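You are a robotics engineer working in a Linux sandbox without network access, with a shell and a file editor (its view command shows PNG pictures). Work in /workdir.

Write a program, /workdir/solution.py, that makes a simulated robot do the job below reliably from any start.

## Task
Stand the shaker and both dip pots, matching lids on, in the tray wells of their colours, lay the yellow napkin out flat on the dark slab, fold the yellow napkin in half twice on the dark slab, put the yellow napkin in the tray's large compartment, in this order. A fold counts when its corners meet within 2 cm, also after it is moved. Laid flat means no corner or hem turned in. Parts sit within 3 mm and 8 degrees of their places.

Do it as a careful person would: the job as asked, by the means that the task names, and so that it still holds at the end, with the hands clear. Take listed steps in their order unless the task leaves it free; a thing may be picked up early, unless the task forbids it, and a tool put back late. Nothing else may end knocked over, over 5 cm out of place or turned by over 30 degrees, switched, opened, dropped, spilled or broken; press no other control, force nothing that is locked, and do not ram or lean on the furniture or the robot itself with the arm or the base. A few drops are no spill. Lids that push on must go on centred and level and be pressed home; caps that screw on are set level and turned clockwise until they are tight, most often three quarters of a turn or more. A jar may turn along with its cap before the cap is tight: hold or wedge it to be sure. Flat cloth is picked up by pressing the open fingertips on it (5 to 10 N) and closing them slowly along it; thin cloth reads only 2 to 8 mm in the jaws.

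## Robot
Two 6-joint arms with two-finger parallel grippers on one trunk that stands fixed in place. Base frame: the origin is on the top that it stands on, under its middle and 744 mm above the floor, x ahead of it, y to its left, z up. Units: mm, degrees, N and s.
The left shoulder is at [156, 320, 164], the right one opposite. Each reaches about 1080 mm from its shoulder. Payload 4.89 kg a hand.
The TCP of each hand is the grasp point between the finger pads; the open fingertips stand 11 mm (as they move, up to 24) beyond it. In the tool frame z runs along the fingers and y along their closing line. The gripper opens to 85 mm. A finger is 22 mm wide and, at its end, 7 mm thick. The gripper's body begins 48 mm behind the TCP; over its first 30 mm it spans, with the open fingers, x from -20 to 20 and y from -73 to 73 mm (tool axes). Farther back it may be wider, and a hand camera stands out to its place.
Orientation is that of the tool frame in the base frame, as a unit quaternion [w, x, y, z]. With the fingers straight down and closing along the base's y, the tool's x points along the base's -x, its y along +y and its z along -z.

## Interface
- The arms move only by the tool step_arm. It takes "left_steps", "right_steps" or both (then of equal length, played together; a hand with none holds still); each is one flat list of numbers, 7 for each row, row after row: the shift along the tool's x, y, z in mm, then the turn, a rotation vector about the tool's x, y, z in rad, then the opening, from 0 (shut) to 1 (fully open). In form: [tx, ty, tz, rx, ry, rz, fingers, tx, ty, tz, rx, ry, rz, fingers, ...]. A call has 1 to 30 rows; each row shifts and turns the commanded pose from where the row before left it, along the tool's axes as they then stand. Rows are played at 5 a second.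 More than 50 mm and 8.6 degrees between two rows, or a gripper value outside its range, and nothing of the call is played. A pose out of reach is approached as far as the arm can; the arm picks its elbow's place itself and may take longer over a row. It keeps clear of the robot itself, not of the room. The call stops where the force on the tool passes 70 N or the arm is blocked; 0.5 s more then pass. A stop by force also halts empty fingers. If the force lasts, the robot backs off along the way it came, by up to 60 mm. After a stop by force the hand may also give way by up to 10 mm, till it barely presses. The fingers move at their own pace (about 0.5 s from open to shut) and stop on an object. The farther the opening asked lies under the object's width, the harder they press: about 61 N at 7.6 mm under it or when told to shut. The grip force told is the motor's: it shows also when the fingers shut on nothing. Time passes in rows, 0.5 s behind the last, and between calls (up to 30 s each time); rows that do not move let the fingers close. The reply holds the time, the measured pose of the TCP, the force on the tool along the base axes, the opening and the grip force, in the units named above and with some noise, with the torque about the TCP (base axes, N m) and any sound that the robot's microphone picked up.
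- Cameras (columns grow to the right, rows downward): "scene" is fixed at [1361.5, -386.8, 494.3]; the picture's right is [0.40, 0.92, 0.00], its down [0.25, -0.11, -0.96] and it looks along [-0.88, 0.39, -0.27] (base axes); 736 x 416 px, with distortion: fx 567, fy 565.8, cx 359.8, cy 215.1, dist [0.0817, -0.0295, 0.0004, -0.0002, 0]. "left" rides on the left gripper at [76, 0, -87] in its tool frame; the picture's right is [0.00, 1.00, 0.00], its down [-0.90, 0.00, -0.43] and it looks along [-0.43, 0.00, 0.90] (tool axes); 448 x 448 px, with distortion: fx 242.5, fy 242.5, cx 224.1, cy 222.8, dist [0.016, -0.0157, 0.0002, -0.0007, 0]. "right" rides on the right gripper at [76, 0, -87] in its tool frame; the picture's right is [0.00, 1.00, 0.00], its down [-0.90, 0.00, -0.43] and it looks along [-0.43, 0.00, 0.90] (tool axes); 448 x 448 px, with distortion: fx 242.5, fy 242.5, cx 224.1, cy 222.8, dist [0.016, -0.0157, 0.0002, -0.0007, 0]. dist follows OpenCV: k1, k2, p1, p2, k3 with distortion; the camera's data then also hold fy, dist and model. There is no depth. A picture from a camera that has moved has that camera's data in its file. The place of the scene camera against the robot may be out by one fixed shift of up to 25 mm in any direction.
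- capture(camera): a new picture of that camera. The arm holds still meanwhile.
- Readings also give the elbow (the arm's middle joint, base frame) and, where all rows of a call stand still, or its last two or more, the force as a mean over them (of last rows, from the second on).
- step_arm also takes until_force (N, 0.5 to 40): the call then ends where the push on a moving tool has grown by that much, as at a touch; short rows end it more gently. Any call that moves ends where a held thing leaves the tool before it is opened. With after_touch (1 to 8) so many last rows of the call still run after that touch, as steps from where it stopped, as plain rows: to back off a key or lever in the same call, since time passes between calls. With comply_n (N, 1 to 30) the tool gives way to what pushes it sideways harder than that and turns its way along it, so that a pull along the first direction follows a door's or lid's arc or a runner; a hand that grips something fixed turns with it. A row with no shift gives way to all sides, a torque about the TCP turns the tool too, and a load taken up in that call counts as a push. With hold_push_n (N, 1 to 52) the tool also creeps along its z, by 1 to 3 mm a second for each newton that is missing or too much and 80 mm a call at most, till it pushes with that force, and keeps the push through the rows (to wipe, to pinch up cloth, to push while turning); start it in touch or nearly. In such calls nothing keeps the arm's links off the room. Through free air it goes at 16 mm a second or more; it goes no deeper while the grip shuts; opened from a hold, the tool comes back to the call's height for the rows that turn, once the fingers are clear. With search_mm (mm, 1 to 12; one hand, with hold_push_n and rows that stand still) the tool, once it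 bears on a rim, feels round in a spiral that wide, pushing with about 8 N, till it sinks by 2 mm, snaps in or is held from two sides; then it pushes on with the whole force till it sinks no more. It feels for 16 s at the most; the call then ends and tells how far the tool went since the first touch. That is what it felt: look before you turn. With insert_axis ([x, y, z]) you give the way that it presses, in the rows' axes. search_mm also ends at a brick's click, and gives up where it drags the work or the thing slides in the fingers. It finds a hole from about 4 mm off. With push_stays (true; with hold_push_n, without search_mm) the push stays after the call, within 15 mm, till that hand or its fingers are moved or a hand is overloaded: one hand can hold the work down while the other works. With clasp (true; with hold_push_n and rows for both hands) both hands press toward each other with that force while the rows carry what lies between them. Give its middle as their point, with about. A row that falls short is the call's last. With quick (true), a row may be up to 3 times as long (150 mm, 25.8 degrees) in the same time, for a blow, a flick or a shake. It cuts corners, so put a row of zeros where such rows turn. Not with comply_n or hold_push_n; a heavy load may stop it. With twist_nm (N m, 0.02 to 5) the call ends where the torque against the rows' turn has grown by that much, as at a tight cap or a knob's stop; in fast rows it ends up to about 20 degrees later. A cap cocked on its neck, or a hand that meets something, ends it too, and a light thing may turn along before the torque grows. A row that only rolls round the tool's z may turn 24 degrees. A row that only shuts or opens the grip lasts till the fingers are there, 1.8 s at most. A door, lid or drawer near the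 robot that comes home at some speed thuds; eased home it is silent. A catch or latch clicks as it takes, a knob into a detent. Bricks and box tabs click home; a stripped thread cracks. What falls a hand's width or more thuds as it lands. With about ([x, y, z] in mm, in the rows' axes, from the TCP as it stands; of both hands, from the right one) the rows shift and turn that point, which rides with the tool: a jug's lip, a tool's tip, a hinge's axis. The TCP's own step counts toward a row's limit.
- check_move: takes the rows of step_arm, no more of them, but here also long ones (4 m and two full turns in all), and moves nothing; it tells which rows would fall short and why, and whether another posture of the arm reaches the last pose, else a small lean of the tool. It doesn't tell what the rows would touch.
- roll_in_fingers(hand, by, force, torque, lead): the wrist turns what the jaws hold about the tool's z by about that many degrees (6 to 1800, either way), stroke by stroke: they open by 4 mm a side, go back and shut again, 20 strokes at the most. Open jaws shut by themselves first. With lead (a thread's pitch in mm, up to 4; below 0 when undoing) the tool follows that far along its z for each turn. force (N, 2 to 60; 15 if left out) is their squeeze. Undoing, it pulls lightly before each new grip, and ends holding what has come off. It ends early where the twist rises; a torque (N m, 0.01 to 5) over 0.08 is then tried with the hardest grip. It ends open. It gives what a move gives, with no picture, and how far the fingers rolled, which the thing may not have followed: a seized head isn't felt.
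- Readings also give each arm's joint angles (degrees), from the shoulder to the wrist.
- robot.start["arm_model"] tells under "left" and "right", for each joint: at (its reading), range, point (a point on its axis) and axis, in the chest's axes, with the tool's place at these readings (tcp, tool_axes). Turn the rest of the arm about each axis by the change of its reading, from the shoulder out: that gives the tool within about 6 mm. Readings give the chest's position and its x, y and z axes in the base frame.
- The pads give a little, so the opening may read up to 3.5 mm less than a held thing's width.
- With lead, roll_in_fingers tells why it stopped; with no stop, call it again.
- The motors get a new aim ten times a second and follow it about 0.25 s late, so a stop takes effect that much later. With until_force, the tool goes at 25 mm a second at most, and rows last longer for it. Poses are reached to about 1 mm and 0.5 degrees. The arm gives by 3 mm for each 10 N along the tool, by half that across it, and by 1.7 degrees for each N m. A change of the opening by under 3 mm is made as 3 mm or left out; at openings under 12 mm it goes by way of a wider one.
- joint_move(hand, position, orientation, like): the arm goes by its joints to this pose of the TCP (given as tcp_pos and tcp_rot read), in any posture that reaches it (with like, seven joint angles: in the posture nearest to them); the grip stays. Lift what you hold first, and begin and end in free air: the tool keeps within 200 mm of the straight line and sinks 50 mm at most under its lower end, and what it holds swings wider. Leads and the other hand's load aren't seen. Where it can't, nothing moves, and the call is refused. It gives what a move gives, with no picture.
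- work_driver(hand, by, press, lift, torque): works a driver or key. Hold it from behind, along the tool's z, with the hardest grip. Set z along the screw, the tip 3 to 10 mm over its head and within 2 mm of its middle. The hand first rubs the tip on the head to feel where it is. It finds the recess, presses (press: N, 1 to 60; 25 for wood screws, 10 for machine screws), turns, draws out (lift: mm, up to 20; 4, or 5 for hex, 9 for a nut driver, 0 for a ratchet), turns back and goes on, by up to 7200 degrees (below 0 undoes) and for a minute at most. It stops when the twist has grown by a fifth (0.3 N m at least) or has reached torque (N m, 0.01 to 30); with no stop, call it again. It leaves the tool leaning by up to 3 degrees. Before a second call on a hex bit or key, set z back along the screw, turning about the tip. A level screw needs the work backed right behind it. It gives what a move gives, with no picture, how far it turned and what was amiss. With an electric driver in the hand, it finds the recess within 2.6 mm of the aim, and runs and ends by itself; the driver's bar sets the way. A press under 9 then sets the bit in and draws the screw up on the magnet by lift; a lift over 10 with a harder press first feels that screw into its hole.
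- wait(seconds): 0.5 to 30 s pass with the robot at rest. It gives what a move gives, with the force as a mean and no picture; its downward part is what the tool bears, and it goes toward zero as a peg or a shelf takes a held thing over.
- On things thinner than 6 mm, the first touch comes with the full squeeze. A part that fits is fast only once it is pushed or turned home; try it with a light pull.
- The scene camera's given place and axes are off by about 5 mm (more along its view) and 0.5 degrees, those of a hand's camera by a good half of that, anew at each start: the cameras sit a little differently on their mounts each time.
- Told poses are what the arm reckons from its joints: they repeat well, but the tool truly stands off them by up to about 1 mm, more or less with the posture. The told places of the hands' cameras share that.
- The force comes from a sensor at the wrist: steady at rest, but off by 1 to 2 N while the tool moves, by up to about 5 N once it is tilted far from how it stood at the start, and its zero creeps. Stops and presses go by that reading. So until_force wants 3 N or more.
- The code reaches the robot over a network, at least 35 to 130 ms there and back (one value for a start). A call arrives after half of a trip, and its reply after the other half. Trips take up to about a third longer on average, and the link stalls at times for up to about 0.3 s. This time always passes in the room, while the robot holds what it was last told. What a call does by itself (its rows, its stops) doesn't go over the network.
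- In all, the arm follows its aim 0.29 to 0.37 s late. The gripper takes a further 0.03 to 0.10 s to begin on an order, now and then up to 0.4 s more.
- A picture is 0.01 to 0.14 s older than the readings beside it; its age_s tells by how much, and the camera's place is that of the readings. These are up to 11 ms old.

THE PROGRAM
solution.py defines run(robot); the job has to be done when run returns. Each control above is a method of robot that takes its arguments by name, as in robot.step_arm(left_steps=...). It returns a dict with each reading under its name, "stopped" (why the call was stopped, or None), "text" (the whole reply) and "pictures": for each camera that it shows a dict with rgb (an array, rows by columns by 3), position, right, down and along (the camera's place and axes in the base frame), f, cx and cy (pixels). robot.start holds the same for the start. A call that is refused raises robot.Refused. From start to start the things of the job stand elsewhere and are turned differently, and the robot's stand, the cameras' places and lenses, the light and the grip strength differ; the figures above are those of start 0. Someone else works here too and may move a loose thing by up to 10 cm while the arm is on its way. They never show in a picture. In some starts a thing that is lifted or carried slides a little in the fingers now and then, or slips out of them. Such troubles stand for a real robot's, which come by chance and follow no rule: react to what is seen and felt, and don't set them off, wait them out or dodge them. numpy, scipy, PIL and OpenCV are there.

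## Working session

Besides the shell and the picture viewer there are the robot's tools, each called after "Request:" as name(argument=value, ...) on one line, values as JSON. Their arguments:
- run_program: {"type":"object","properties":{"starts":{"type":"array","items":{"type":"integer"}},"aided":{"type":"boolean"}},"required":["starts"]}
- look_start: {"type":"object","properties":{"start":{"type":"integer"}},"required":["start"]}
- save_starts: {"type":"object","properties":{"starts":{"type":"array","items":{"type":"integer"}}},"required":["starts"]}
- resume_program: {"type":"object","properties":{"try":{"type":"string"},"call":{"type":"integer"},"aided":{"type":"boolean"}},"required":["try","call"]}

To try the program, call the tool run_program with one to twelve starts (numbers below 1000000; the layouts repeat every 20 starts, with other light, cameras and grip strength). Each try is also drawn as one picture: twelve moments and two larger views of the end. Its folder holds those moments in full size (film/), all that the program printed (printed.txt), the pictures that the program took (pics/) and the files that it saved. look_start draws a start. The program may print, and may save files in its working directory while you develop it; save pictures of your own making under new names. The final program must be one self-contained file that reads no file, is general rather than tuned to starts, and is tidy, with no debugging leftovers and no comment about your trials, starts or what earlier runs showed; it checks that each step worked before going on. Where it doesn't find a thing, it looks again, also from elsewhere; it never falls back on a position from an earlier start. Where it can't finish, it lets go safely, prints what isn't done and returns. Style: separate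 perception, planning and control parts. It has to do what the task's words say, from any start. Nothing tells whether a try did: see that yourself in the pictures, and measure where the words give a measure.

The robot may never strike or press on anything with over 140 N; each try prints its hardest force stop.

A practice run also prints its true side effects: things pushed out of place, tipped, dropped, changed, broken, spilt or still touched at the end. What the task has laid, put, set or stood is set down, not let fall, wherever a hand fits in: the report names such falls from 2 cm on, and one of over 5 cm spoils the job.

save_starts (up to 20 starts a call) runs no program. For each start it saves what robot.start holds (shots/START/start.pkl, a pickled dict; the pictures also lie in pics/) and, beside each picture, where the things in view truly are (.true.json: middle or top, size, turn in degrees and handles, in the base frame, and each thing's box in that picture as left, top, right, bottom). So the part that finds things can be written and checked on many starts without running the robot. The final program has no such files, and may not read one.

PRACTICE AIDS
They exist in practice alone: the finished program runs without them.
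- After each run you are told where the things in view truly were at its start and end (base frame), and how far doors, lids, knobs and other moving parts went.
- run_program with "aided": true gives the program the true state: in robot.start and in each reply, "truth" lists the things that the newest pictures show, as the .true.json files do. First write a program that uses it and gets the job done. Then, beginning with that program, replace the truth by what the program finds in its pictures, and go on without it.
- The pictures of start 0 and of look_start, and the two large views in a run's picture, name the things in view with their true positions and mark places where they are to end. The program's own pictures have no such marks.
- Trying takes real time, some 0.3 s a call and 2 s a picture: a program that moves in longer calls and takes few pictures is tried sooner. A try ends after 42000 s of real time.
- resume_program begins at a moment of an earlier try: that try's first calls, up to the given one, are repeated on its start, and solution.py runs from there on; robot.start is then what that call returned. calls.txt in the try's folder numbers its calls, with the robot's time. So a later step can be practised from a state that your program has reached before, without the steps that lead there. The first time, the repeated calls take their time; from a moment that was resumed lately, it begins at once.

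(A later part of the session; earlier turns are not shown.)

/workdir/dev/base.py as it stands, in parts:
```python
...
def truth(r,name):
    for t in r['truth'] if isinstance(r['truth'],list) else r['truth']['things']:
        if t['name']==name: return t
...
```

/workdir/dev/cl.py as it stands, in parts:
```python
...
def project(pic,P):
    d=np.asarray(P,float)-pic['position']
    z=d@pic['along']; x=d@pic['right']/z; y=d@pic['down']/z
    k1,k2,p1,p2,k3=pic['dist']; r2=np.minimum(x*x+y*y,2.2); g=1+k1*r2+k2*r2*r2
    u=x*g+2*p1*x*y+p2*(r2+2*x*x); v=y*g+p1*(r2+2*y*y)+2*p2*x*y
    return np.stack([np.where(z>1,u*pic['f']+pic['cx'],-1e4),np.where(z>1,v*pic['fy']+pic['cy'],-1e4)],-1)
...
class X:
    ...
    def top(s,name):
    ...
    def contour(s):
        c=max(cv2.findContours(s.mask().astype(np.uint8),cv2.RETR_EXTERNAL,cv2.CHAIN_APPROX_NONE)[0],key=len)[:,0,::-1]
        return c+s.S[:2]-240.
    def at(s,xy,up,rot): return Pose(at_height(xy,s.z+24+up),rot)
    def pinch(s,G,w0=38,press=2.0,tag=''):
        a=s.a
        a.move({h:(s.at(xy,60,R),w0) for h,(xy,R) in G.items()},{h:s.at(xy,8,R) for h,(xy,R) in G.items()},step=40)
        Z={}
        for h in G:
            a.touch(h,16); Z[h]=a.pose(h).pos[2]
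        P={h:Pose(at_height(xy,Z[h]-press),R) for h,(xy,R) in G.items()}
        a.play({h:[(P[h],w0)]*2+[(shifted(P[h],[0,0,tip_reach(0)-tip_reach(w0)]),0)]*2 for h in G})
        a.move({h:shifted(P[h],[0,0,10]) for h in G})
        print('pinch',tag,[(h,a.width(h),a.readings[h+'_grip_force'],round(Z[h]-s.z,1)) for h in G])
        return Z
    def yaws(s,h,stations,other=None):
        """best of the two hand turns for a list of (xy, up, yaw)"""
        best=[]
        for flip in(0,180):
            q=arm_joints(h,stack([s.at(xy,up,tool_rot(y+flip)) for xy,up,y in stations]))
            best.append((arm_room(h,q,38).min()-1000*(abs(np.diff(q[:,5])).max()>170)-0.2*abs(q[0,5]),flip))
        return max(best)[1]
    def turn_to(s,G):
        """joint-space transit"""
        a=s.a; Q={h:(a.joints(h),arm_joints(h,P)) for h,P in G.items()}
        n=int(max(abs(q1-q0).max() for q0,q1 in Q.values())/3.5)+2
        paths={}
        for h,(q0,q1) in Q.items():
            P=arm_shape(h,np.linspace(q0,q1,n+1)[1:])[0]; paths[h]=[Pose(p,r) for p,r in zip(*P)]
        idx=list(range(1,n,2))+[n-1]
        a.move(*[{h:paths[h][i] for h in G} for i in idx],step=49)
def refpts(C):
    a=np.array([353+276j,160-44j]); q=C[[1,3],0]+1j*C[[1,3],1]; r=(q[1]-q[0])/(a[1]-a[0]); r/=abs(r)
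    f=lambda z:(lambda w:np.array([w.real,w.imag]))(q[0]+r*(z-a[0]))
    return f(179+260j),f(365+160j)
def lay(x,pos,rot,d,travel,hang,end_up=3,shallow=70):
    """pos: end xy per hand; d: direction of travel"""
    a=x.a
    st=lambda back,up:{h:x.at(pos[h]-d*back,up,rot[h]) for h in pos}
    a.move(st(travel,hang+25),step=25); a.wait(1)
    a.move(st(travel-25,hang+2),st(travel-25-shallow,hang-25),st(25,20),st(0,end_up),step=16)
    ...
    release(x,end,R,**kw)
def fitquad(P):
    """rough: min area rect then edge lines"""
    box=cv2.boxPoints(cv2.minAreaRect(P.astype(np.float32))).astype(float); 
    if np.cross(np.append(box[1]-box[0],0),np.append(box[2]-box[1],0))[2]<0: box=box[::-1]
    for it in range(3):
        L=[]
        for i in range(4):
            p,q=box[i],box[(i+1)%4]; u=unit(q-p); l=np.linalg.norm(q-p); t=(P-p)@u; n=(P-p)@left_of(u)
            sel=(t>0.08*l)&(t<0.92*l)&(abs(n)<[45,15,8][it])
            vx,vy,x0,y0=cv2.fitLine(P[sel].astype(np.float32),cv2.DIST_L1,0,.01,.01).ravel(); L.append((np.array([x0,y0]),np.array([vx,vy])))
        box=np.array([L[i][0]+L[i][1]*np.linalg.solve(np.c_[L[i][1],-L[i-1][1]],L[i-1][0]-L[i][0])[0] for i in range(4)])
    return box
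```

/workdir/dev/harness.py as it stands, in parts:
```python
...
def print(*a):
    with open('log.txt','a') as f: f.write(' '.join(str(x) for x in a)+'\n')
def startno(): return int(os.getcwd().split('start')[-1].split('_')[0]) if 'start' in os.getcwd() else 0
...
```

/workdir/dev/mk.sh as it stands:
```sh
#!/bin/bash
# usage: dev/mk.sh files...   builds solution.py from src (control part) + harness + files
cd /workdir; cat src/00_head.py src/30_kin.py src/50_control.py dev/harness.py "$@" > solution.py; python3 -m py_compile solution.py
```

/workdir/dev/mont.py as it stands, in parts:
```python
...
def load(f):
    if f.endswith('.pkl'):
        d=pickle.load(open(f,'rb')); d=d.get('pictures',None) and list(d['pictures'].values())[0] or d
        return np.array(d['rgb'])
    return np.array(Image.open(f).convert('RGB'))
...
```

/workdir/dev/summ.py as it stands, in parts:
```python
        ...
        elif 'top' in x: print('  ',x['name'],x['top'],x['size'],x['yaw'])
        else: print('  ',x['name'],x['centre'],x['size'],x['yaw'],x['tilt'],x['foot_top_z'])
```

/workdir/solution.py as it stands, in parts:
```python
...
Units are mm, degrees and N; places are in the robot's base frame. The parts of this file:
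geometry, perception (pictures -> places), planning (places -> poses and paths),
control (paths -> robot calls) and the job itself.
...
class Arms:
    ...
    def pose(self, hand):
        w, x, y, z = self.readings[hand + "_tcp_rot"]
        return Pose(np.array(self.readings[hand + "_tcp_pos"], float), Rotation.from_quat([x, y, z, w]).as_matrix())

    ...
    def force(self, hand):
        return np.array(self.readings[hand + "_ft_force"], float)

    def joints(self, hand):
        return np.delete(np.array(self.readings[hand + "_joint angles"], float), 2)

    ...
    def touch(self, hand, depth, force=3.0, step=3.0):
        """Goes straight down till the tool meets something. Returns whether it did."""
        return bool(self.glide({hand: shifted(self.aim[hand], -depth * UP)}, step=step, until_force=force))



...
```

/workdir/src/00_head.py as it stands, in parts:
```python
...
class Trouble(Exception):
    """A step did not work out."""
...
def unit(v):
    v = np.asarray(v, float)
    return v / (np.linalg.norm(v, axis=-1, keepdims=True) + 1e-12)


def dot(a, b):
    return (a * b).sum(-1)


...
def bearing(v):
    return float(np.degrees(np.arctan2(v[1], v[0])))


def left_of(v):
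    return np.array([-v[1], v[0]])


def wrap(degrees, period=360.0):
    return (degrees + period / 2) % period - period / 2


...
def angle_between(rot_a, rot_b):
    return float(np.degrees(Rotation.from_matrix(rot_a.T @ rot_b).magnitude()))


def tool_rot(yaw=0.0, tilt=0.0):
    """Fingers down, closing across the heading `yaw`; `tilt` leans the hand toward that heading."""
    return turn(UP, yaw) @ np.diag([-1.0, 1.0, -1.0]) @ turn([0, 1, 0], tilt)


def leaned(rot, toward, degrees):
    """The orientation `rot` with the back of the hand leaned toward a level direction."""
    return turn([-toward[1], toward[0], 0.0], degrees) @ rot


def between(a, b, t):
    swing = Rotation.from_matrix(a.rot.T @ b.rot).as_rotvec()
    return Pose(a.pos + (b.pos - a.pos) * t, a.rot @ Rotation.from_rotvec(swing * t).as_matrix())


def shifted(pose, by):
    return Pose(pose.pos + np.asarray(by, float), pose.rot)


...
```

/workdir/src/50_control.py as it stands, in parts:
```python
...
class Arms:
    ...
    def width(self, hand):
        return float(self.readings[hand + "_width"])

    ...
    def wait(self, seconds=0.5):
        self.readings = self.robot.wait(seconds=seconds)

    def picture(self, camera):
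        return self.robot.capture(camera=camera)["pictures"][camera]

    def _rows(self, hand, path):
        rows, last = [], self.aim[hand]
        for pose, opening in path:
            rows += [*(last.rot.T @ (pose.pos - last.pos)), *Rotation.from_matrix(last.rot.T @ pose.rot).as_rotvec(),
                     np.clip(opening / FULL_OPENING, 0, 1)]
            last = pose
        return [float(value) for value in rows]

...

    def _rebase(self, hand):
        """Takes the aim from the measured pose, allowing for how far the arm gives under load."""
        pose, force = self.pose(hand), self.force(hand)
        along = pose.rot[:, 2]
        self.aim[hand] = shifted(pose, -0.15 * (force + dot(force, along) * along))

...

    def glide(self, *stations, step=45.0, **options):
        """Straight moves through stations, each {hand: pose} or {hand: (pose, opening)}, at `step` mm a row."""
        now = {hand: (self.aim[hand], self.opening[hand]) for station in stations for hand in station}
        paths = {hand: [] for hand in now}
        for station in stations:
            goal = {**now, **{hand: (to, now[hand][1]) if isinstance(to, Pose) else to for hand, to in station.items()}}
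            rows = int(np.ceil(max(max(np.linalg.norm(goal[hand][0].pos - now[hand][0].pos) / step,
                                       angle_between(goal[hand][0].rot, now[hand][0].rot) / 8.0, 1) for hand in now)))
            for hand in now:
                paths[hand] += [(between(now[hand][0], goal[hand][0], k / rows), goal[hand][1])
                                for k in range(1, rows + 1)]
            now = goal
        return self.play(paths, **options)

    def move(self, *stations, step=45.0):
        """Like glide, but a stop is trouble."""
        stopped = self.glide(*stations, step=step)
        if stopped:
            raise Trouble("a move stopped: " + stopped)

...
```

View /tmp/m.png

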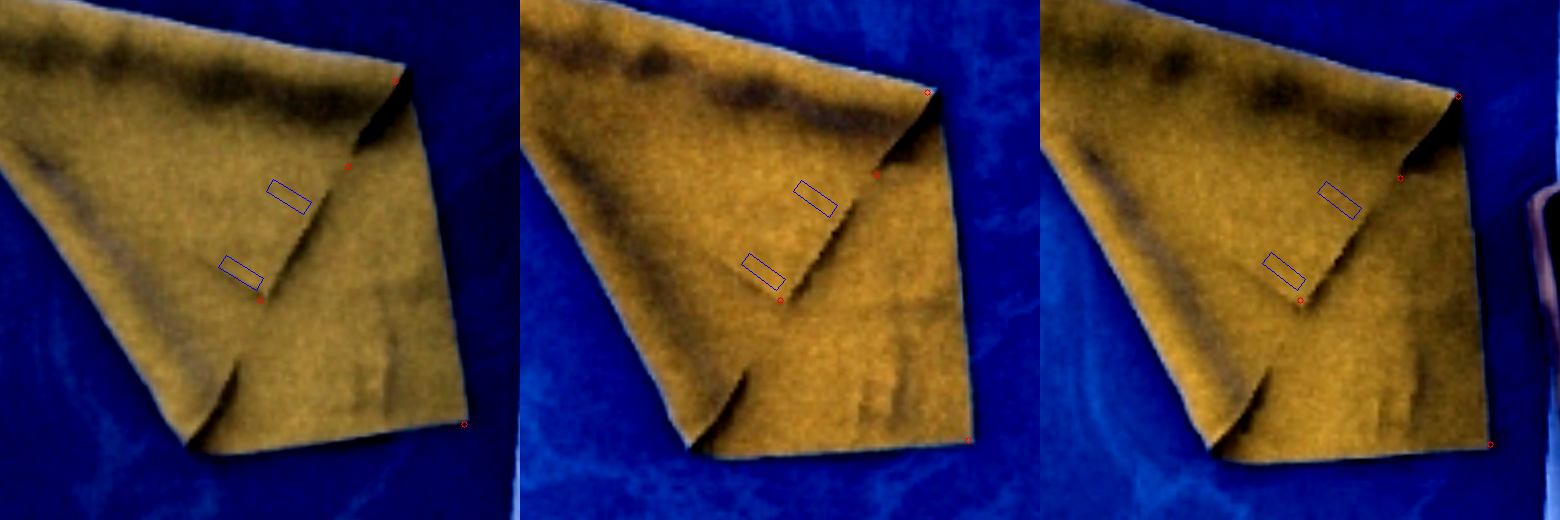

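```bash
cd /workdir && python3 - <<'E'
s=open('src/50_control.py').read()
a=s.index('    def _rebase'); b=s.index('    def glide')
s=s[:a]+'''    def _rebase(self, hand, trust):
        """Moves the aim toward the measured pose, allowing for how far the arm gives under load."""
        pose, force = self.pose(hand), self.force(hand)
        if np.linalg.norm(force) > 2.5:
            along = pose.rot[:, 2]
            pose = shifted(pose, -0.17 * (force + dot(force, along) * along))
        self.aim[hand] = between(self.aim[hand], pose, trust)

    def _astray(self, hand):
        pose, aim = self.pose(hand), self.aim[hand]
        slack = 0.5 * np.linalg.norm(self.force(hand))
        return np.linalg.norm(pose.pos - aim.pos) > 7 + slack or angle_between(pose.rot, aim.rot) > 3 + slack / 2

    def play(self, paths, **options):
        """Plays one (pose, opening) a row for each hand. Returns why it stopped early, or None."""
        for first in range(0, len(next(iter(paths.values()))), self.MAX_ROWS):
            parts = {hand: path[first:first + self.MAX_ROWS] for hand, path in paths.items()}
            steps = {hand + "_steps": self._rows(hand, part) for hand, part in parts.items()}
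            self.readings = self.robot.step_arm(**steps, **options)
            stopped = self.readings["stopped"]
            for hand, part in parts.items():
                self.aim[hand], self.opening[hand] = part[-1]
            if not stopped and not options and any(map(self._astray, parts)):
                self.wait()
                stopped = "fell short" if any(map(self._astray, parts)) else None
            for hand in parts:
                if stopped or options:
                    self._rebase(hand, 1.0)
                elif np.linalg.norm(self.force(hand)) < 2.5:
                    self._rebase(hand, 0.4)
            if stopped:
                return stopped
        return None

'''+s[b:]
open('src/50_control.py','w').write(s)
s=open('dev/cl.py').read()
s=s.replace("    def yaws(s","""    def fpinch(s,G,w0=38,f=5,tag='',up=6):
        a=s.a
        a.move({h:(s.at(xy,50,R),w0) for h,(xy,R) in G.items()},{h:s.at(xy,up,R) for h,(xy,R) in G.items()},step=30)
        a.play({h:[(a.aim[h],w0)]*6 for h in G},hold_push_n=f); Z={h:a.pose(h).pos[2] for h in G}
        a.play({h:[(shifted(a.aim[h],[0,0,0.5]),0)]*2 for h in G})
        a.move({h:shifted(a.aim[h],[0,0,12]) for h in G})
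        print('pinch',tag,[(h,a.width(h),a.readings[h+'_grip_force'],round(float(Z[h]-s.z),1)) for h in G])
        return Z
    def yaws(s""")
open('dev/cl.py','w').write(s)
E
cat > dev/e11.py <<'E'
def main(robot):
    x=X(robot); a=x.a; k=(startno()//20)%12
    mode,side,edge,w0,f=[('A',15,10,38,3),('A',22,14,38,5),('A',22,14,38,2),('A',22,14,28,3),('B',16,8,38,5),('B',22,14,38,5),('B',22,14,38,2),('B',22,14,28,3),('D',0,26,38,3),('X',48,0,32,3),('A',22,14,22,4),('B',22,14,22,4)][k]
    C=x.top('t0'); F2,F0=refpts(C); u=unit(F2-C[2]); v=left_of(u); d=unit(u+v)
    if mode=='A': p=C[2]+u*(edge+w0/2)+v*side; c=u
    if mode=='B': p=C[2]+v*(edge+w0/2)+u*side; c=v
    if mode=='D': p=C[2]+d*(edge+w0/2); c=d
    if mode=='X': p=C[2]+d*side; c=left_of(d)
    y=bearing(c)-90; y+=x.yaws('right',[(p,0,y)]); R=tool_rot(y)
    x.turn_to({'right':x.at(p,120,R)})
    x.fpinch({'right':(p,R)},w0,f,tag=str((mode,side,edge,w0,f)))
    a.move({'right':x.at(p+d*30,70,R)},step=20); a.picture('right'); print('lifted',a.width('right'),robot.truth['yellow napkin']['own_corners'])
E
dev/mk.sh dev/cl.py dev/e11.py
```

```text
(no output)
```

Request:
run_program(starts=[9,29,49,69,89,109,129,149,169,189,209,229], aided=true)

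```text
start 9: the program ran to its end; ended at 3 s after 3 calls; force stops 0; side effects: none; picture: runs/011_start9/film.png
truly, at the start (base frame, mm): bamboo tasting tray middle [323.0, 432.0, 1.0], turned -102.0 degrees; salsa pot middle [409.0, -265.0, 12.0], turned -143.0 degrees; salsa pot lid middle [321.0, -407.0, 4.0], turned 134.0 degrees; guacamole pot middle [431.0, -389.0, 12.0], turned 157.0 degrees; guacamole pot lid middle [156.0, -314.0, 4.0], turned 41.0 degrees; pepper shaker middle [313.0, -288.0, 21.0], turned 127.0 degrees; yellow napkin middle [323.0, 13.0, -4.0], its own corners [[328.0, 116.0, -9.0], [461.0, 162.0, -9.0], [391.0, 68.0, -7.0], [277.0, -161.0, -8.0]], 43% lying open; dark slab top [313.0, 25.0, -10.0], turned -96.0 degrees; tray's large compartment top [278.0, 441.0, -3.0], turned -102.0 degrees
truly, at the end (base frame, mm): bamboo tasting tray middle [323.0, 432.0, 1.0], turned -102.0 degrees; salsa pot middle [409.0, -265.0, 12.0], turned -143.0 degrees; salsa pot lid middle [321.0, -407.0, 4.0], turned 134.0 degrees; guacamole pot middle [431.0, -389.0, 12.0], turned 157.0 degrees; guacamole pot lid middle [156.0, -314.0, 4.0], turned 41.0 degrees; pepper shaker middle [313.0, -288.0, 21.0], turned 127.0 degrees; yellow napkin middle [323.0, 13.0, -4.0], its own corners [[328.0, 116.0, -9.0], [461.0, 162.0, -9.0], [391.0, 68.0, -7.0], [277.0, -161.0, -8.0]], 43% lying open; dark slab top [313.0, 25.0, -10.0], turned -96.0 degrees; tray's large compartment top [278.0, 441.0, -3.0], turned -102.0 degrees
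EXC ^^
    return umr_maximum(a, axis, None, out, keepdims, initial, where)
ValueError: zero-size array to reduction operation maximum which has no identity

start 29: the program ran to its end; ended at 3 s after 3 calls; force stops 0; side effects: none; picture: runs/011_start29/film.png
truly, at the start (base frame, mm): bamboo tasting tray middle [323.0, 432.0, 1.0], turned -102.0 degrees; salsa pot middle [409.0, -265.0, 12.0], turned -143.0 degrees; salsa pot lid middle [322.0, -407.0, 4.0], turned 134.0 degrees; guacamole pot middle [431.0, -389.0, 12.0], turned 157.0 degrees; guacamole pot lid middle [156.0, -314.0, 4.0], turned 41.0 degrees; pepper shaker middle [313.0, -288.0, 21.0], turned 127.0 degrees; yellow napkin middle [323.0, 13.0, -4.0], its own corners [[328.0, 116.0, -9.0], [461.0, 163.0, -9.0], [391.0, 68.0, -7.0], [277.0, -161.0, -8.0]], 43% lying open; dark slab top [313.0, 25.0, -10.0], turned -96.0 degrees; tray's large compartment top [278.0, 441.0, -3.0], turned -102.0 degrees
truly, at the end (base frame, mm): bamboo tasting tray middle [323.0, 432.0, 1.0], turned -102.0 degrees; salsa pot middle [409.0, -265.0, 12.0], turned -143.0 degrees; salsa pot lid middle [322.0, -407.0, 4.0], turned 134.0 degrees; guacamole pot middle [431.0, -389.0, 12.0], turned 157.0 degrees; guacamole pot lid middle [156.0, -314.0, 4.0], turned 41.0 degrees; pepper shaker middle [313.0, -288.0, 21.0], turned 127.0 degrees; yellow napkin middle [323.0, 13.0, -4.0], its own corners [[328.0, 116.0, -9.0], [461.0, 163.0, -9.0], [391.0, 68.0, -7.0], [277.0, -161.0, -8.0]], 43% lying open; dark slab top [313.0, 25.0, -10.0], turned -96.0 degrees; tray's large compartment top [278.0, 441.0, -3.0], turned -102.0 degrees
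EXC ^^
    return umr_maximum(a, axis, None, out, keepdims, initial, where)
ValueError: zero-size array to reduction operation maximum which has no identity

start 49: the program ran to its end; ended at 5 s after 3 calls; force stops 0; side effects: none; picture: runs/011_start49/film.png
truly, at the start (base frame, mm): bamboo tasting tray middle [323.0, 432.0, 1.0], turned -102.0 degrees; salsa pot middle [409.0, -265.0, 12.0], turned -143.0 degrees; salsa pot lid middle [321.0, -407.0, 4.0], turned 134.0 degrees; guacamole pot middle [431.0, -389.0, 12.0], turned 157.0 degrees; guacamole pot lid middle [156.0, -314.0, 4.0], turned 41.0 degrees; pepper shaker middle [313.0, -288.0, 21.0], turned 127.0 degrees; yellow napkin middle [323.0, 13.0, -4.0], its own corners [[328.0, 116.0, -9.0], [461.0, 162.0, -9.0], [391.0, 68.0, -7.0], [277.0, -161.0, -8.0]], 43% lying open; dark slab top [313.0, 25.0, -10.0], turned -96.0 degrees; tray's large compartment top [278.0, 441.0, -3.0], turned -102.0 degrees
truly, at the end (base frame, mm): bamboo tasting tray middle [323.0, 432.0, 1.0], turned -102.0 degrees; salsa pot middle [409.0, -265.0, 12.0], turned -143.0 degrees; salsa pot lid middle [321.0, -407.0, 4.0], turned 134.0 degrees; guacamole pot middle [431.0, -389.0, 12.0], turned 157.0 degrees; guacamole pot lid middle [156.0, -314.0, 4.0], turned 41.0 degrees; pepper shaker middle [313.0, -288.0, 21.0], turned 127.0 degrees; yellow napkin middle [323.0, 13.0, -4.0], its own corners [[328.0, 116.0, -9.0], [461.0, 162.0, -9.0], [391.0, 68.0, -7.0], [277.0, -161.0, -8.0]], 43% lying open; dark slab top [313.0, 25.0, -10.0], turned -96.0 degrees; tray's large compartment top [278.0, 441.0, -3.0], turned -102.0 degrees
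EXC ^^
    return umr_maximum(a, axis, None, out, keepdims, initial, where)
ValueError: zero-size array to reduction operation maximum which has no identity

start 69: the program ran to its end; ended at 3 s after 3 calls; force stops 0; side effects: none; picture: runs/011_start69/film.png
truly, at the start (base frame, mm): bamboo tasting tray middle [323.0, 432.0, 1.0], turned -102.0 degrees; salsa pot middle [409.0, -265.0, 12.0], turned -143.0 degrees; salsa pot lid middle [322.0, -407.0, 4.0], turned 134.0 degrees; guacamole pot middle [431.0, -389.0, 12.0], turned 157.0 degrees; guacamole pot lid middle [156.0, -314.0, 4.0], turned 41.0 degrees; pepper shaker middle [313.0, -288.0, 21.0], turned 127.0 degrees; yellow napkin middle [323.0, 13.0, -4.0], its own corners [[328.0, 116.0, -9.0], [461.0, 163.0, -9.0], [391.0, 68.0, -7.0], [277.0, -161.0, -8.0]], 43% lying open; dark slab top [313.0, 25.0, -10.0], turned -96.0 degrees; tray's large compartment top [278.0, 441.0, -3.0], turned -102.0 degrees
truly, at the end (base frame, mm): bamboo tasting tray middle [323.0, 432.0, 1.0], turned -102.0 degrees; salsa pot middle [409.0, -265.0, 12.0], turned -143.0 degrees; salsa pot lid middle [322.0, -407.0, 4.0], turned 134.0 degrees; guacamole pot middle [431.0, -389.0, 12.0], turned 157.0 degrees; guacamole pot lid middle [156.0, -314.0, 4.0], turned 41.0 degrees; pepper shaker middle [313.0, -288.0, 21.0], turned 127.0 degrees; yellow napkin middle [323.0, 13.0, -4.0], its own corners [[328.0, 116.0, -9.0], [461.0, 163.0, -9.0], [391.0, 68.0, -7.0], [277.0, -161.0, -8.0]], 43% lying open; dark slab top [313.0, 25.0, -10.0], turned -96.0 degrees; tray's large compartment top [278.0, 441.0, -3.0], turned -102.0 degrees
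EXC ^^
    return umr_maximum(a, axis, None, out, keepdims, initial, where)
ValueError: zero-size array to reduction operation maximum which has no identity

start 89: the program ran to its end; ended at 5 s after 3 calls; force stops 0; side effects: none; picture: runs/011_start89/film.png
truly, at the start (base frame, mm): bamboo tasting tray middle [323.0, 432.0, 1.0], turned -102.0 degrees; salsa pot middle [409.0, -265.0, 12.0], turned -143.0 degrees; salsa pot lid middle [321.0, -407.0, 4.0], turned 134.0 degrees; guacamole pot middle [431.0, -389.0, 12.0], turned 157.0 degrees; guacamole pot lid middle [156.0, -314.0, 4.0], turned 41.0 degrees; pepper shaker middle [313.0, -288.0, 21.0], turned 127.0 degrees; yellow napkin middle [323.0, 13.0, -4.0], its own corners [[328.0, 116.0, -9.0], [461.0, 162.0, -9.0], [391.0, 68.0, -7.0], [277.0, -161.0, -8.0]], 43% lying open; dark slab top [313.0, 25.0, -10.0], turned -96.0 degrees; tray's large compartment top [278.0, 441.0, -3.0], turned -102.0 degrees
truly, at the end (base frame, mm): bamboo tasting tray middle [323.0, 432.0, 1.0], turned -102.0 degrees; salsa pot middle [409.0, -265.0, 12.0], turned -143.0 degrees; salsa pot lid middle [321.0, -407.0, 4.0], turned 134.0 degrees; guacamole pot middle [431.0, -389.0, 12.0], turned 157.0 degrees; guacamole pot lid middle [156.0, -314.0, 4.0], turned 41.0 degrees; pepper shaker middle [313.0, -288.0, 21.0], turned 127.0 degrees; yellow napkin middle [323.0, 13.0, -4.0], its own corners [[328.0, 116.0, -9.0], [461.0, 162.0, -9.0], [391.0, 68.0, -7.0], [277.0, -161.0, -8.0]], 43% lying open; dark slab top [313.0, 25.0, -10.0], turned -96.0 degrees; tray's large compartment top [278.0, 441.0, -3.0], turned -102.0 degrees
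EXC ^^
    return umr_maximum(a, axis, None, out, keepdims, initial, where)
ValueError: zero-size array to reduction operation maximum which has no identity

start 109: the program ran to its end; ended at 3 s after 3 calls; force stops 0; side effects: none; picture: runs/011_start109/film.png
truly, at the start (base frame, mm): bamboo tasting tray middle [323.0, 432.0, 1.0], turned -102.0 degrees; salsa pot middle [409.0, -265.0, 12.0], turned -143.0 degrees; salsa pot lid middle [322.0, -407.0, 4.0], turned 134.0 degrees; guacamole pot middle [431.0, -389.0, 12.0], turned 157.0 degrees; guacamole pot lid middle [156.0, -314.0, 4.0], turned 41.0 degrees; pepper shaker middle [313.0, -288.0, 21.0], turned 127.0 degrees; yellow napkin middle [323.0, 13.0, -4.0], its own corners [[328.0, 116.0, -9.0], [461.0, 163.0, -9.0], [391.0, 68.0, -7.0], [277.0, -161.0, -8.0]], 43% lying open; dark slab top [313.0, 25.0, -10.0], turned -96.0 degrees; tray's large compartment top [278.0, 441.0, -3.0], turned -102.0 degrees
truly, at the end (base frame, mm): bamboo tasting tray middle [323.0, 432.0, 1.0], turned -102.0 degrees; salsa pot middle [409.0, -265.0, 12.0], turned -143.0 degrees; salsa pot lid middle [322.0, -407.0, 4.0], turned 134.0 degrees; guacamole pot middle [431.0, -389.0, 12.0], turned 157.0 degrees; guacamole pot lid middle [156.0, -314.0, 4.0], turned 41.0 degrees; pepper shaker middle [313.0, -288.0, 21.0], turned 127.0 degrees; yellow napkin middle [323.0, 13.0, -4.0], its own corners [[328.0, 116.0, -9.0], [461.0, 163.0, -9.0], [391.0, 68.0, -7.0], [277.0, -161.0, -8.0]], 43% lying open; dark slab top [313.0, 25.0, -10.0], turned -96.0 degrees; tray's large compartment top [278.0, 441.0, -3.0], turned -102.0 degrees
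EXC ^^
    return umr_maximum(a, axis, None, out, keepdims, initial, where)
ValueError: zero-size array to reduction operation maximum which has no identity

start 129: the program ran to its end; ended at 3 s after 3 calls; force stops 0; side effects: none; picture: runs/011_start129/film.png
truly, at the start (base frame, mm): bamboo tasting tray middle [323.0, 432.0, 1.0], turned -102.0 degrees; salsa pot middle [409.0, -265.0, 12.0], turned -143.0 degrees; salsa pot lid middle [321.0, -407.0, 4.0], turned 134.0 degrees; guacamole pot middle [431.0, -389.0, 12.0], turned 157.0 degrees; guacamole pot lid middle [156.0, -314.0, 4.0], turned 41.0 degrees; pepper shaker middle [313.0, -288.0, 21.0], turned 127.0 degrees; yellow napkin middle [323.0, 13.0, -4.0], its own corners [[328.0, 116.0, -9.0], [461.0, 162.0, -9.0], [391.0, 68.0, -7.0], [277.0, -161.0, -8.0]], 43% lying open; dark slab top [313.0, 25.0, -10.0], turned -96.0 degrees; tray's large compartment top [278.0, 441.0, -3.0], turned -102.0 degrees
truly, at the end (base frame, mm): bamboo tasting tray middle [323.0, 432.0, 1.0], turned -102.0 degrees; salsa pot middle [409.0, -265.0, 12.0], turned -143.0 degrees; salsa pot lid middle [321.0, -407.0, 4.0], turned 134.0 degrees; guacamole pot middle [431.0, -389.0, 12.0], turned 157.0 degrees; guacamole pot lid middle [156.0, -314.0, 4.0], turned 41.0 degrees; pepper shaker middle [313.0, -288.0, 21.0], turned 127.0 degrees; yellow napkin middle [323.0, 13.0, -4.0], its own corners [[328.0, 116.0, -9.0], [461.0, 162.0, -9.0], [391.0, 68.0, -7.0], [277.0, -161.0, -8.0]], 43% lying open; dark slab top [313.0, 25.0, -10.0], turned -96.0 degrees; tray's large compartment top [278.0, 441.0, -3.0], turned -102.0 degrees
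EXC ^^
    return umr_maximum(a, axis, None, out, keepdims, initial, where)
ValueError: zero-size array to reduction operation maximum which has no identity

start 149: the program ran to its end; ended at 4 s after 3 calls; force stops 0; side effects: none; picture: runs/011_start149/film.png
truly, at the start (base frame, mm): bamboo tasting tray middle [323.0, 432.0, 1.0], turned -102.0 degrees; salsa pot middle [409.0, -265.0, 12.0], turned -143.0 degrees; salsa pot lid middle [321.0, -407.0, 4.0], turned 134.0 degrees; guacamole pot middle [431.0, -389.0, 12.0], turned 157.0 degrees; guacamole pot lid middle [156.0, -314.0, 4.0], turned 41.0 degrees; pepper shaker middle [313.0, -288.0, 21.0], turned 127.0 degrees; yellow napkin middle [323.0, 13.0, -4.0], its own corners [[328.0, 116.0, -9.0], [461.0, 162.0, -9.0], [391.0, 68.0, -7.0], [277.0, -161.0, -8.0]], 43% lying open; dark slab top [313.0, 25.0, -10.0], turned -96.0 degrees; tray's large compartment top [278.0, 441.0, -3.0], turned -102.0 degrees
truly, at the end (base frame, mm): bamboo tasting tray middle [323.0, 432.0, 1.0], turned -102.0 degrees; salsa pot middle [409.0, -265.0, 12.0], turned -143.0 degrees; salsa pot lid middle [321.0, -407.0, 4.0], turned 134.0 degrees; guacamole pot middle [431.0, -389.0, 12.0], turned 157.0 degrees; guacamole pot lid middle [156.0, -314.0, 4.0], turned 41.0 degrees; pepper shaker middle [313.0, -288.0, 21.0], turned 127.0 degrees; yellow napkin middle [323.0, 13.0, -4.0], its own corners [[328.0, 116.0, -9.0], [461.0, 162.0, -9.0], [391.0, 68.0, -7.0], [277.0, -161.0, -8.0]], 43% lying open; dark slab top [313.0, 25.0, -10.0], turned -96.0 degrees; tray's large compartment top [278.0, 441.0, -3.0], turned -102.0 degrees
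EXC ^^
    return umr_maximum(a, axis, None, out, keepdims, initial, where)
ValueError: zero-size array to reduction operation maximum which has no identity

start 169: the program ran to its end; ended at 3 s after 3 calls; force stops 0; side effects: none; picture: runs/011_start169/film.png
truly, at the start (base frame, mm): bamboo tasting tray middle [323.0, 432.0, 1.0], turned -102.0 degrees; salsa pot middle [409.0, -265.0, 12.0], turned -143.0 degrees; salsa pot lid middle [322.0, -407.0, 4.0], turned 134.0 degrees; guacamole pot middle [431.0, -389.0, 12.0], turned 157.0 degrees; guacamole pot lid middle [156.0, -314.0, 4.0], turned 41.0 degrees; pepper shaker middle [313.0, -288.0, 21.0], turned 127.0 degrees; yellow napkin middle [323.0, 13.0, -4.0], its own corners [[328.0, 116.0, -9.0], [461.0, 163.0, -9.0], [391.0, 68.0, -7.0], [277.0, -161.0, -8.0]], 43% lying open; dark slab top [313.0, 25.0, -10.0], turned -96.0 degrees; tray's large compartment top [278.0, 441.0, -3.0], turned -102.0 degrees
truly, at the end (base frame, mm): bamboo tasting tray middle [323.0, 432.0, 1.0], turned -102.0 degrees; salsa pot middle [409.0, -265.0, 12.0], turned -143.0 degrees; salsa pot lid middle [322.0, -407.0, 4.0], turned 134.0 degrees; guacamole pot middle [431.0, -389.0, 12.0], turned 157.0 degrees; guacamole pot lid middle [156.0, -314.0, 4.0], turned 41.0 degrees; pepper shaker middle [313.0, -288.0, 21.0], turned 127.0 degrees; yellow napkin middle [323.0, 13.0, -4.0], its own corners [[328.0, 116.0, -9.0], [461.0, 163.0, -9.0], [391.0, 68.0, -7.0], [277.0, -161.0, -8.0]], 43% lying open; dark slab top [313.0, 25.0, -10.0], turned -96.0 degrees; tray's large compartment top [278.0, 441.0, -3.0], turned -102.0 degrees
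EXC ^^
    return umr_maximum(a, axis, None, out, keepdims, initial, where)
ValueError: zero-size array to reduction operation maximum which has no identity

start 189: the program ran to its end; ended at 5 s after 3 calls; force stops 0; side effects: none; picture: runs/011_start189/film.png
truly, at the start (base frame, mm): bamboo tasting tray middle [323.0, 432.0, 1.0], turned -102.0 degrees; salsa pot middle [409.0, -265.0, 12.0], turned -143.0 degrees; salsa pot lid middle [321.0, -407.0, 4.0], turned 134.0 degrees; guacamole pot middle [431.0, -389.0, 12.0], turned 157.0 degrees; guacamole pot lid middle [156.0, -314.0, 4.0], turned 41.0 degrees; pepper shaker middle [313.0, -288.0, 21.0], turned 127.0 degrees; yellow napkin middle [323.0, 13.0, -4.0], its own corners [[328.0, 116.0, -9.0], [461.0, 162.0, -9.0], [391.0, 68.0, -7.0], [277.0, -161.0, -8.0]], 43% lying open; dark slab top [313.0, 25.0, -10.0], turned -96.0 degrees; tray's large compartment top [278.0, 441.0, -3.0], turned -102.0 degrees
truly, at the end (base frame, mm): bamboo tasting tray middle [323.0, 432.0, 1.0], turned -102.0 degrees; salsa pot middle [409.0, -265.0, 12.0], turned -143.0 degrees; salsa pot lid middle [321.0, -407.0, 4.0], turned 134.0 degrees; guacamole pot middle [431.0, -389.0, 12.0], turned 157.0 degrees; guacamole pot lid middle [156.0, -314.0, 4.0], turned 41.0 degrees; pepper shaker middle [313.0, -288.0, 21.0], turned 127.0 degrees; yellow napkin middle [323.0, 13.0, -4.0], its own corners [[328.0, 116.0, -9.0], [461.0, 162.0, -9.0], [391.0, 68.0, -7.0], [277.0, -161.0, -8.0]], 43% lying open; dark slab top [313.0, 25.0, -10.0], turned -96.0 degrees; tray's large compartment top [278.0, 441.0, -3.0], turned -102.0 degrees
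EXC ^^
    return umr_maximum(a, axis, None, out, keepdims, initial, where)
ValueError: zero-size array to reduction operation maximum which has no identity

start 209: the program ran to its end; ended at 3 s after 3 calls; force stops 0; side effects: none; picture: runs/011_start209/film.png
truly, at the start (base frame, mm): bamboo tasting tray middle [323.0, 432.0, 1.0], turned -102.0 degrees; salsa pot middle [409.0, -265.0, 12.0], turned -143.0 degrees; salsa pot lid middle [322.0, -407.0, 4.0], turned 134.0 degrees; guacamole pot middle [431.0, -389.0, 12.0], turned 157.0 degrees; guacamole pot lid middle [156.0, -314.0, 4.0], turned 41.0 degrees; pepper shaker middle [313.0, -288.0, 21.0], turned 127.0 degrees; yellow napkin middle [323.0, 13.0, -4.0], its own corners [[328.0, 116.0, -9.0], [461.0, 163.0, -9.0], [391.0, 68.0, -7.0], [277.0, -161.0, -8.0]], 43% lying open; dark slab top [313.0, 25.0, -10.0], turned -96.0 degrees; tray's large compartment top [278.0, 441.0, -3.0], turned -102.0 degrees
truly, at the end (base frame, mm): bamboo tasting tray middle [323.0, 432.0, 1.0], turned -102.0 degrees; salsa pot middle [409.0, -265.0, 12.0], turned -143.0 degrees; salsa pot lid middle [322.0, -407.0, 4.0], turned 134.0 degrees; guacamole pot middle [431.0, -389.0, 12.0], turned 157.0 degrees; guacamole pot lid middle [156.0, -314.0, 4.0], turned 41.0 degrees; pepper shaker middle [313.0, -288.0, 21.0], turned 127.0 degrees; yellow napkin middle [323.0, 13.0, -4.0], its own corners [[328.0, 116.0, -9.0], [461.0, 163.0, -9.0], [391.0, 68.0, -7.0], [277.0, -161.0, -8.0]], 43% lying open; dark slab top [313.0, 25.0, -10.0], turned -96.0 degrees; tray's large compartment top [278.0, 441.0, -3.0], turned -102.0 degrees
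EXC ^^
    return umr_maximum(a, axis, None, out, keepdims, initial, where)
ValueError: zero-size array to reduction operation maximum which has no identity

start 229: the program ran to its end; ended at 3 s after 3 calls; force stops 0; side effects: none; picture: runs/011_start229/film.png
truly, at the start (base frame, mm): bamboo tasting tray middle [323.0, 432.0, 1.0], turned -102.0 degrees; salsa pot middle [409.0, -265.0, 12.0], turned -143.0 degrees; salsa pot lid middle [321.0, -407.0, 4.0], turned 134.0 degrees; guacamole pot middle [431.0, -389.0, 12.0], turned 157.0 degrees; guacamole pot lid middle [156.0, -314.0, 4.0], turned 41.0 degrees; pepper shaker middle [313.0, -288.0, 21.0], turned 127.0 degrees; yellow napkin middle [323.0, 13.0, -4.0], its own corners [[328.0, 116.0, -9.0], [461.0, 162.0, -9.0], [391.0, 68.0, -7.0], [277.0, -161.0, -8.0]], 43% lying open; dark slab top [313.0, 25.0, -10.0], turned -96.0 degrees; tray's large compartment top [278.0, 441.0, -3.0], turned -102.0 degrees
truly, at the end (base frame, mm): bamboo tasting tray middle [323.0, 432.0, 1.0], turned -102.0 degrees; salsa pot middle [409.0, -265.0, 12.0], turned -143.0 degrees; salsa pot lid middle [321.0, -407.0, 4.0], turned 134.0 degrees; guacamole pot middle [431.0, -389.0, 12.0], turned 157.0 degrees; guacamole pot lid middle [156.0, -314.0, 4.0], turned 41.0 degrees; pepper shaker middle [313.0, -288.0, 21.0], turned 127.0 degrees; yellow napkin middle [323.0, 13.0, -4.0], its own corners [[328.0, 116.0, -9.0], [461.0, 162.0, -9.0], [391.0, 68.0, -7.0], [277.0, -161.0, -8.0]], 43% lying open; dark slab top [313.0, 25.0, -10.0], turned -96.0 degrees; tray's large compartment top [278.0, 441.0, -3.0], turned -102.0 degrees
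EXC ^^
    return umr_maximum(a, axis, None, out, keepdims, initial, where)
ValueError: zero-size array to reduction operation maximum which has no identity
```

```bash
cd /workdir && for s in 9 29 49 69 89 109 129 149 169 189 209 229; do grep -E "^pinch|^lifted" runs/011_start$s/log.txt | tr '\n' ' ' | cut -c1-220; echo;  grep -E "#[67] " runs/011_start$s/log.txt | cut -c1-90| tr '\n' ' '; echo; done
```

```text
(no output)
```

```bash
cd /workdir && cat > dev/mock.py <<'E'
"""kinematic mock: python3 dev/mock.py START [resume_cap.pk] -> runs solution.py in /tmp/mock/000_startS, pictures faked from a flat ortho texture"""
import sys,os,pickle,json,numpy as np,runpy,cv2,glob
from scipy.spatial.transform import Rotation as Rot
S=int(sys.argv[1]); st=pickle.load(open(f'/workdir/shots/{S%20}/start.pkl','rb')); T={}
for c in('scene','left','right'): T.update({t['name']:t for t in json.load(open(f'/workdir/shots/{S%20}/pics/000_{c}.true.json'))['things']})
tex=st['pictures']['scene']
if len(sys.argv)>2:
    d=pickle.load(open(sys.argv[2],'rb')); st.update(d['read']); T.update(d['truth']); tex=d['pic']
st['truth']=list(T.values()); z0=T['salsa pot']['foot_top_z'][0] if 'salsa pot' in T else -5
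G=runpy.run_path('/workdir/solution.py')
class R:
    class Refused(Exception): pass
    def __init__(s):
        s.start=st; s.t=0; s.P={h:(np.array(st[h+'_tcp_pos']),Rot.from_quat(np.roll(st[h+'_tcp_rot'],-1)).as_matrix()) for h in('left','right')}; s.w={h:st[h+'_width'] for h in s.P}; s.minroom=999
    def rep(s,stopped=None):
        r={'time':s.t,'stopped':stopped,'text':'every row is in reach','truth':st['truth']}
        for h,(p,M) in s.P.items():
            q=G['arm_joints'](h,G['Pose'](p,M))
            r.update({h+'_tcp_pos':p.round(1).tolist(),h+'_tcp_rot':np.roll(Rot.from_matrix(M).as_quat(),1).tolist(),h+'_ft_force':[0,0,0],h+'_width':max(s.w[h],1.8),h+'_grip_force':0 if s.w[h]>5 else 30,h+'_joint angles':np.insert(q,2,0).tolist()})
        return r
    def step_arm(s,left_steps=None,right_steps=None,**kw):
        A={h:np.reshape(v,(-1,7)) for h,v in(('left',left_steps),('right',right_steps)) if v is not None}; n=len(list(A.values())[0]); assert 1<=n<=30 and all(len(v)==n for v in A.values())
        for i in range(n):
            for h,v in A.items():
                r=v[i]; assert np.linalg.norm(r[:3])<=50 and np.degrees(np.linalg.norm(r[3:6]))<=8.6 and 0<=r[6]<=1,r
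                p,M=s.P[h]; s.P[h]=(p+M@r[:3],M@Rot.from_rotvec(r[3:6]).as_matrix()); s.w[h]=r[6]*85
                if s.P[h][0][2]+G['tip_reach'](s.w[h])*M[2,2]<z0-4 and 'until_force' not in kw: print('LOW',h,s.t,s.P[h][0])
            q={h:G['arm_joints'](h,G['Pose'](*s.P[h])) for h in s.P}
            for h in A:
                o=G['OTHER'][h]; room=G['arm_room'](h,q[h],s.w[h],G['arm_shape'](o,q[o],s.w[o])[1])
                if room<min(0,s.minroom-5): s.minroom=room; print('ROOM',round(float(room)),h,round(s.t,1),s.P[h][0].round(),q[h].round())
            s.t+=.2
            if 'until_force' in kw and min(s.P[h][0][2] for h in A)<z0+24: return s.rep('force changed')
        s.t+=.6; s.minroom=999; return s.rep()
    def wait(s,seconds): s.t+=seconds; return s.rep()
    def check_move(s,**kw): return s.rep()
    def capture(s,camera):
        pic=dict(st['pictures'][camera])
        if camera!='scene':
            p,M=s.P[camera]; pic.update(position=p+M@[76,0,-87],right=M[:,1],down=M@[-.9026,0,-.4305],along=M@[-.4305,0,.9026])
            v,u=np.mgrid[:448,:448]; d=pic['along']+((u-pic['cx'])/pic['f'])[...,None]*pic['right']+((v-pic['cy'])/pic['f'])[...,None]*pic['down']
            X=pic['position']+d*((z0-pic['position'][2])/np.minimum(d[...,2],-1e-3))[...,None]-tex['position']; z=X@tex['along']
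            pic['rgb']=cv2.remap(np.asarray(tex['rgb']),(X@tex['right']/z*tex['f']+tex['cx']).astype('f'),(X@tex['down']/z*tex['f']+tex['cy']).astype('f'),1)
        return dict(s.rep(),pictures={camera:pic})
d=f'/tmp/mock/000_start{S}'; os.makedirs(d,exist_ok=True); os.chdir(d)
for f in glob.glob('*'): os.remove(f)
r=R(); G['run'](r); print('mock done',S,round(r.t))
E
sed -i 's/abs(np.diff(q\[:,5\])).max()>170/abs(np.diff(q[:,5])).max(initial=0)>170/' dev/cl.py; dev/mk.sh dev/cl.py dev/e11.py; for s in 9 89 169 189; do python3 dev/mock.py $s; done
```

```text
mock done 9 11
mock done 89 11
mock done 169 12
mock done 189 11
```

```bash
cd /workdir && python3 - <<'E'
s=open('dev/cl.py').read()
a=s.index('def lay('); b=s.index('def fitquad')
s=s[:a]+'''def lay(x,pos,rot,d,travel,hang,end_up=4,shallow=70,lean=0,end_lean=0):
    """pos: end xy per hand; d: direction of travel"""
    a=x.a
    st=lambda back,up,l:{h:x.at(pos[h]-d*back,up,leaned(rot[h],d,l)) for h in pos}
    a.move(st(travel,hang+20,lean),step=30); a.wait(1)
    a.move(st(travel-20,hang+2,lean),st(travel-20-shallow,hang-25,lean),st(25,22,end_lean),st(0,end_up,end_lean),step=20)
def flatten1(x,var,side=320):
    a=x.a; C=x.top('t0'); F2,F0=refpts(C); S=x.S[:2]
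    mode,ins,edge,w0,f=var
    ur=unit(F2-C[2]); v=left_of(ur); d=unit(ur+v); used=edge+w0
    if mode=='A': pr=C[2]+ur*(edge+w0/2)+v*ins; c=ur
    if mode=='B': pr=C[2]+v*(edge+w0/2)+ur*ins; c=v; used=ins+10
    if mode=='D': pr=C[2]+d*(edge+w0/2); c=d
    if mode=='X': pr=C[2]+d*ins; c=left_of(d); used=55
    u=unit(F2-C[1]); pl=C[1]+u*27+left_of(u)*14
    D=side-46-used-4
    yl=bearing(u)-90; yr=bearing(c)-90; dl=wrap(270-bearing(u)); dr=wrap(90-bearing(ur))
    el=S+[-115,D/2]; er=S+[-115,-D/2]
    yl+=x.yaws('left',[(pl,0,yl),(S+[0,D/2],300,yl+dl),(el,0,yl+dl)]); yr+=x.yaws('right',[(pr,0,yr),(S+[0,-D/2],300,yr+dr),(er,0,yr+dr)])
    x.turn_to({'right':x.at(pr,120,tool_rot(yr))})
    x.fpinch({'right':(pr,tool_rot(yr))},w0,f,tag='c2'+str(var))
    w=a.width('right')
    if not 0.6<w<2.4: return False
    p2=F2+unit(C[3]-F2)*80; Rr=leaned(tool_rot(yr+dr),unit(p2-pl),15)
    a.move({'right':x.at(pr,35,tool_rot(yr))},{'right':x.at(p2,55,Rr)},step=25)
    x.turn_to({'left':x.at(pl,120,tool_rot(yl))}); a.picture('left'); c1=np.array(x.r.truth['yellow napkin']['own_corners'][1][:2]); print('c1 moved',c1-C[1]); pl=pl+c1-C[1]
    x.fpinch({'left':(pl,tool_rot(yl))},tag='c1')
    if a.width('left')<0.6: return False
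    a.move({'left':x.at(pl,150,tool_rot(yl)),'right':x.at(p2,150,Rr)},step=30)
    R={'left':tool_rot(yl+dl),'right':tool_rot(yr+dr)}
    a.move({'left':x.at(S+[60,D/2],340,R['left']),'right':x.at(S+[60,-D/2],340,R['right'])},step=30); a.picture('scene')
    lay(x,{'left':el,'right':er},R,np.array([-1.,0]),330,side-20)
    release(x,{'left':el,'right':er},R,press=-3)
    return True
def release(x,pos,R,press=0.5,w=38,out=21):
    a=x.a; v=unit(pos['left']-pos['right']); o={'left':v,'right':-v}
    a.move({h:x.at(pos[h],1-press,R[h]) for h in pos})
    a.move({h:(x.at(pos[h]+o[h]*out/2,-press,R[h]),w) for h in pos},{h:x.at(pos[h]+o[h]*out,-press,R[h]) for h in pos},step=6)
    a.move({h:x.at(pos[h]+o[h]*out,40,R[h]) for h in pos},step=20)
def flatten2(x,C,**kw):
    a=x.a; S=x.S[:2]; cl,cr=C
    v=unit(cl-cr); d=-left_of(v)*-1*-1; d=np.array([v[1],-v[0]]); D=np.linalg.norm(cl-cr)-92
    pos={'left':cl-v*27-d*12,'right':cr+v*27-d*12}; y=bearing(d)
    end={'left':S+[150,D/2+1],'right':S+[150,-D/2-1]}
    Y={h:x.yaws(h,[(pos[h],0,y),(end[h]-[250,0],320,0),(end[h],0,0)]) for h in pos}
    x.turn_to({h:x.at(pos[h],120,tool_rot(y+Y[h])) for h in pos})
    for h,sg in(('left',-1),('right',1)):
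        R=tool_rot(y+Y[h]); x.fpinch({h:(pos[h],R)},tag='second'); pos[h]=pos[h]+v*sg*18
        if a.width(h)<0.6: raise Trouble('missed')
        a.move({h:x.at(pos[h],8,R)})
    R={h:tool_rot(Y[h]) for h in pos}
    a.move({h:x.at(end[h]-[200,0],250,R[h]) for h in pos},step=25)
    lay(x,end,R,np.array([1.,0]),330,300,lean=25)
    release(x,end,R,**kw)
'''+s[b:]
open('dev/cl.py','w').write(s)
E
cat > dev/e11.py <<'E'
def main(robot):
    x=X(robot); a=x.a; k=(startno()//20)%12
    var=[('A',15,10,38,3),('A',22,14,38,5),('A',22,14,38,2),('A',22,14,28,3),('B',16,8,38,5),('B',22,14,38,5),('B',22,14,38,2),('B',22,14,28,3),('D',0,26,38,3),('X',48,0,32,3),('A',22,14,22,4),('B',22,14,22,4)][k]
    if not flatten1(x,var): return
    x.top('t1')
    Q=fitquad(x.contour()); far=Q[np.argsort(-Q[:,0])[:2]]; far=far[np.argsort(-far[:,1])]; print('quad',Q.round().tolist())
    if 'mock' in os.getcwd(): far=x.S[:2]+np.array([[180,160],[180,-160]])
    flatten2(x,far,press=[0.5,1.5,-1][k%3]); x.top('t2')
E
dev/mk.sh dev/cl.py dev/e11.py; for s in 9 89 169 189; do python3 dev/mock.py $s; done
```

```text
mock done 9 73
mock done 89 74
mock done 169 74
mock done 189 78
```

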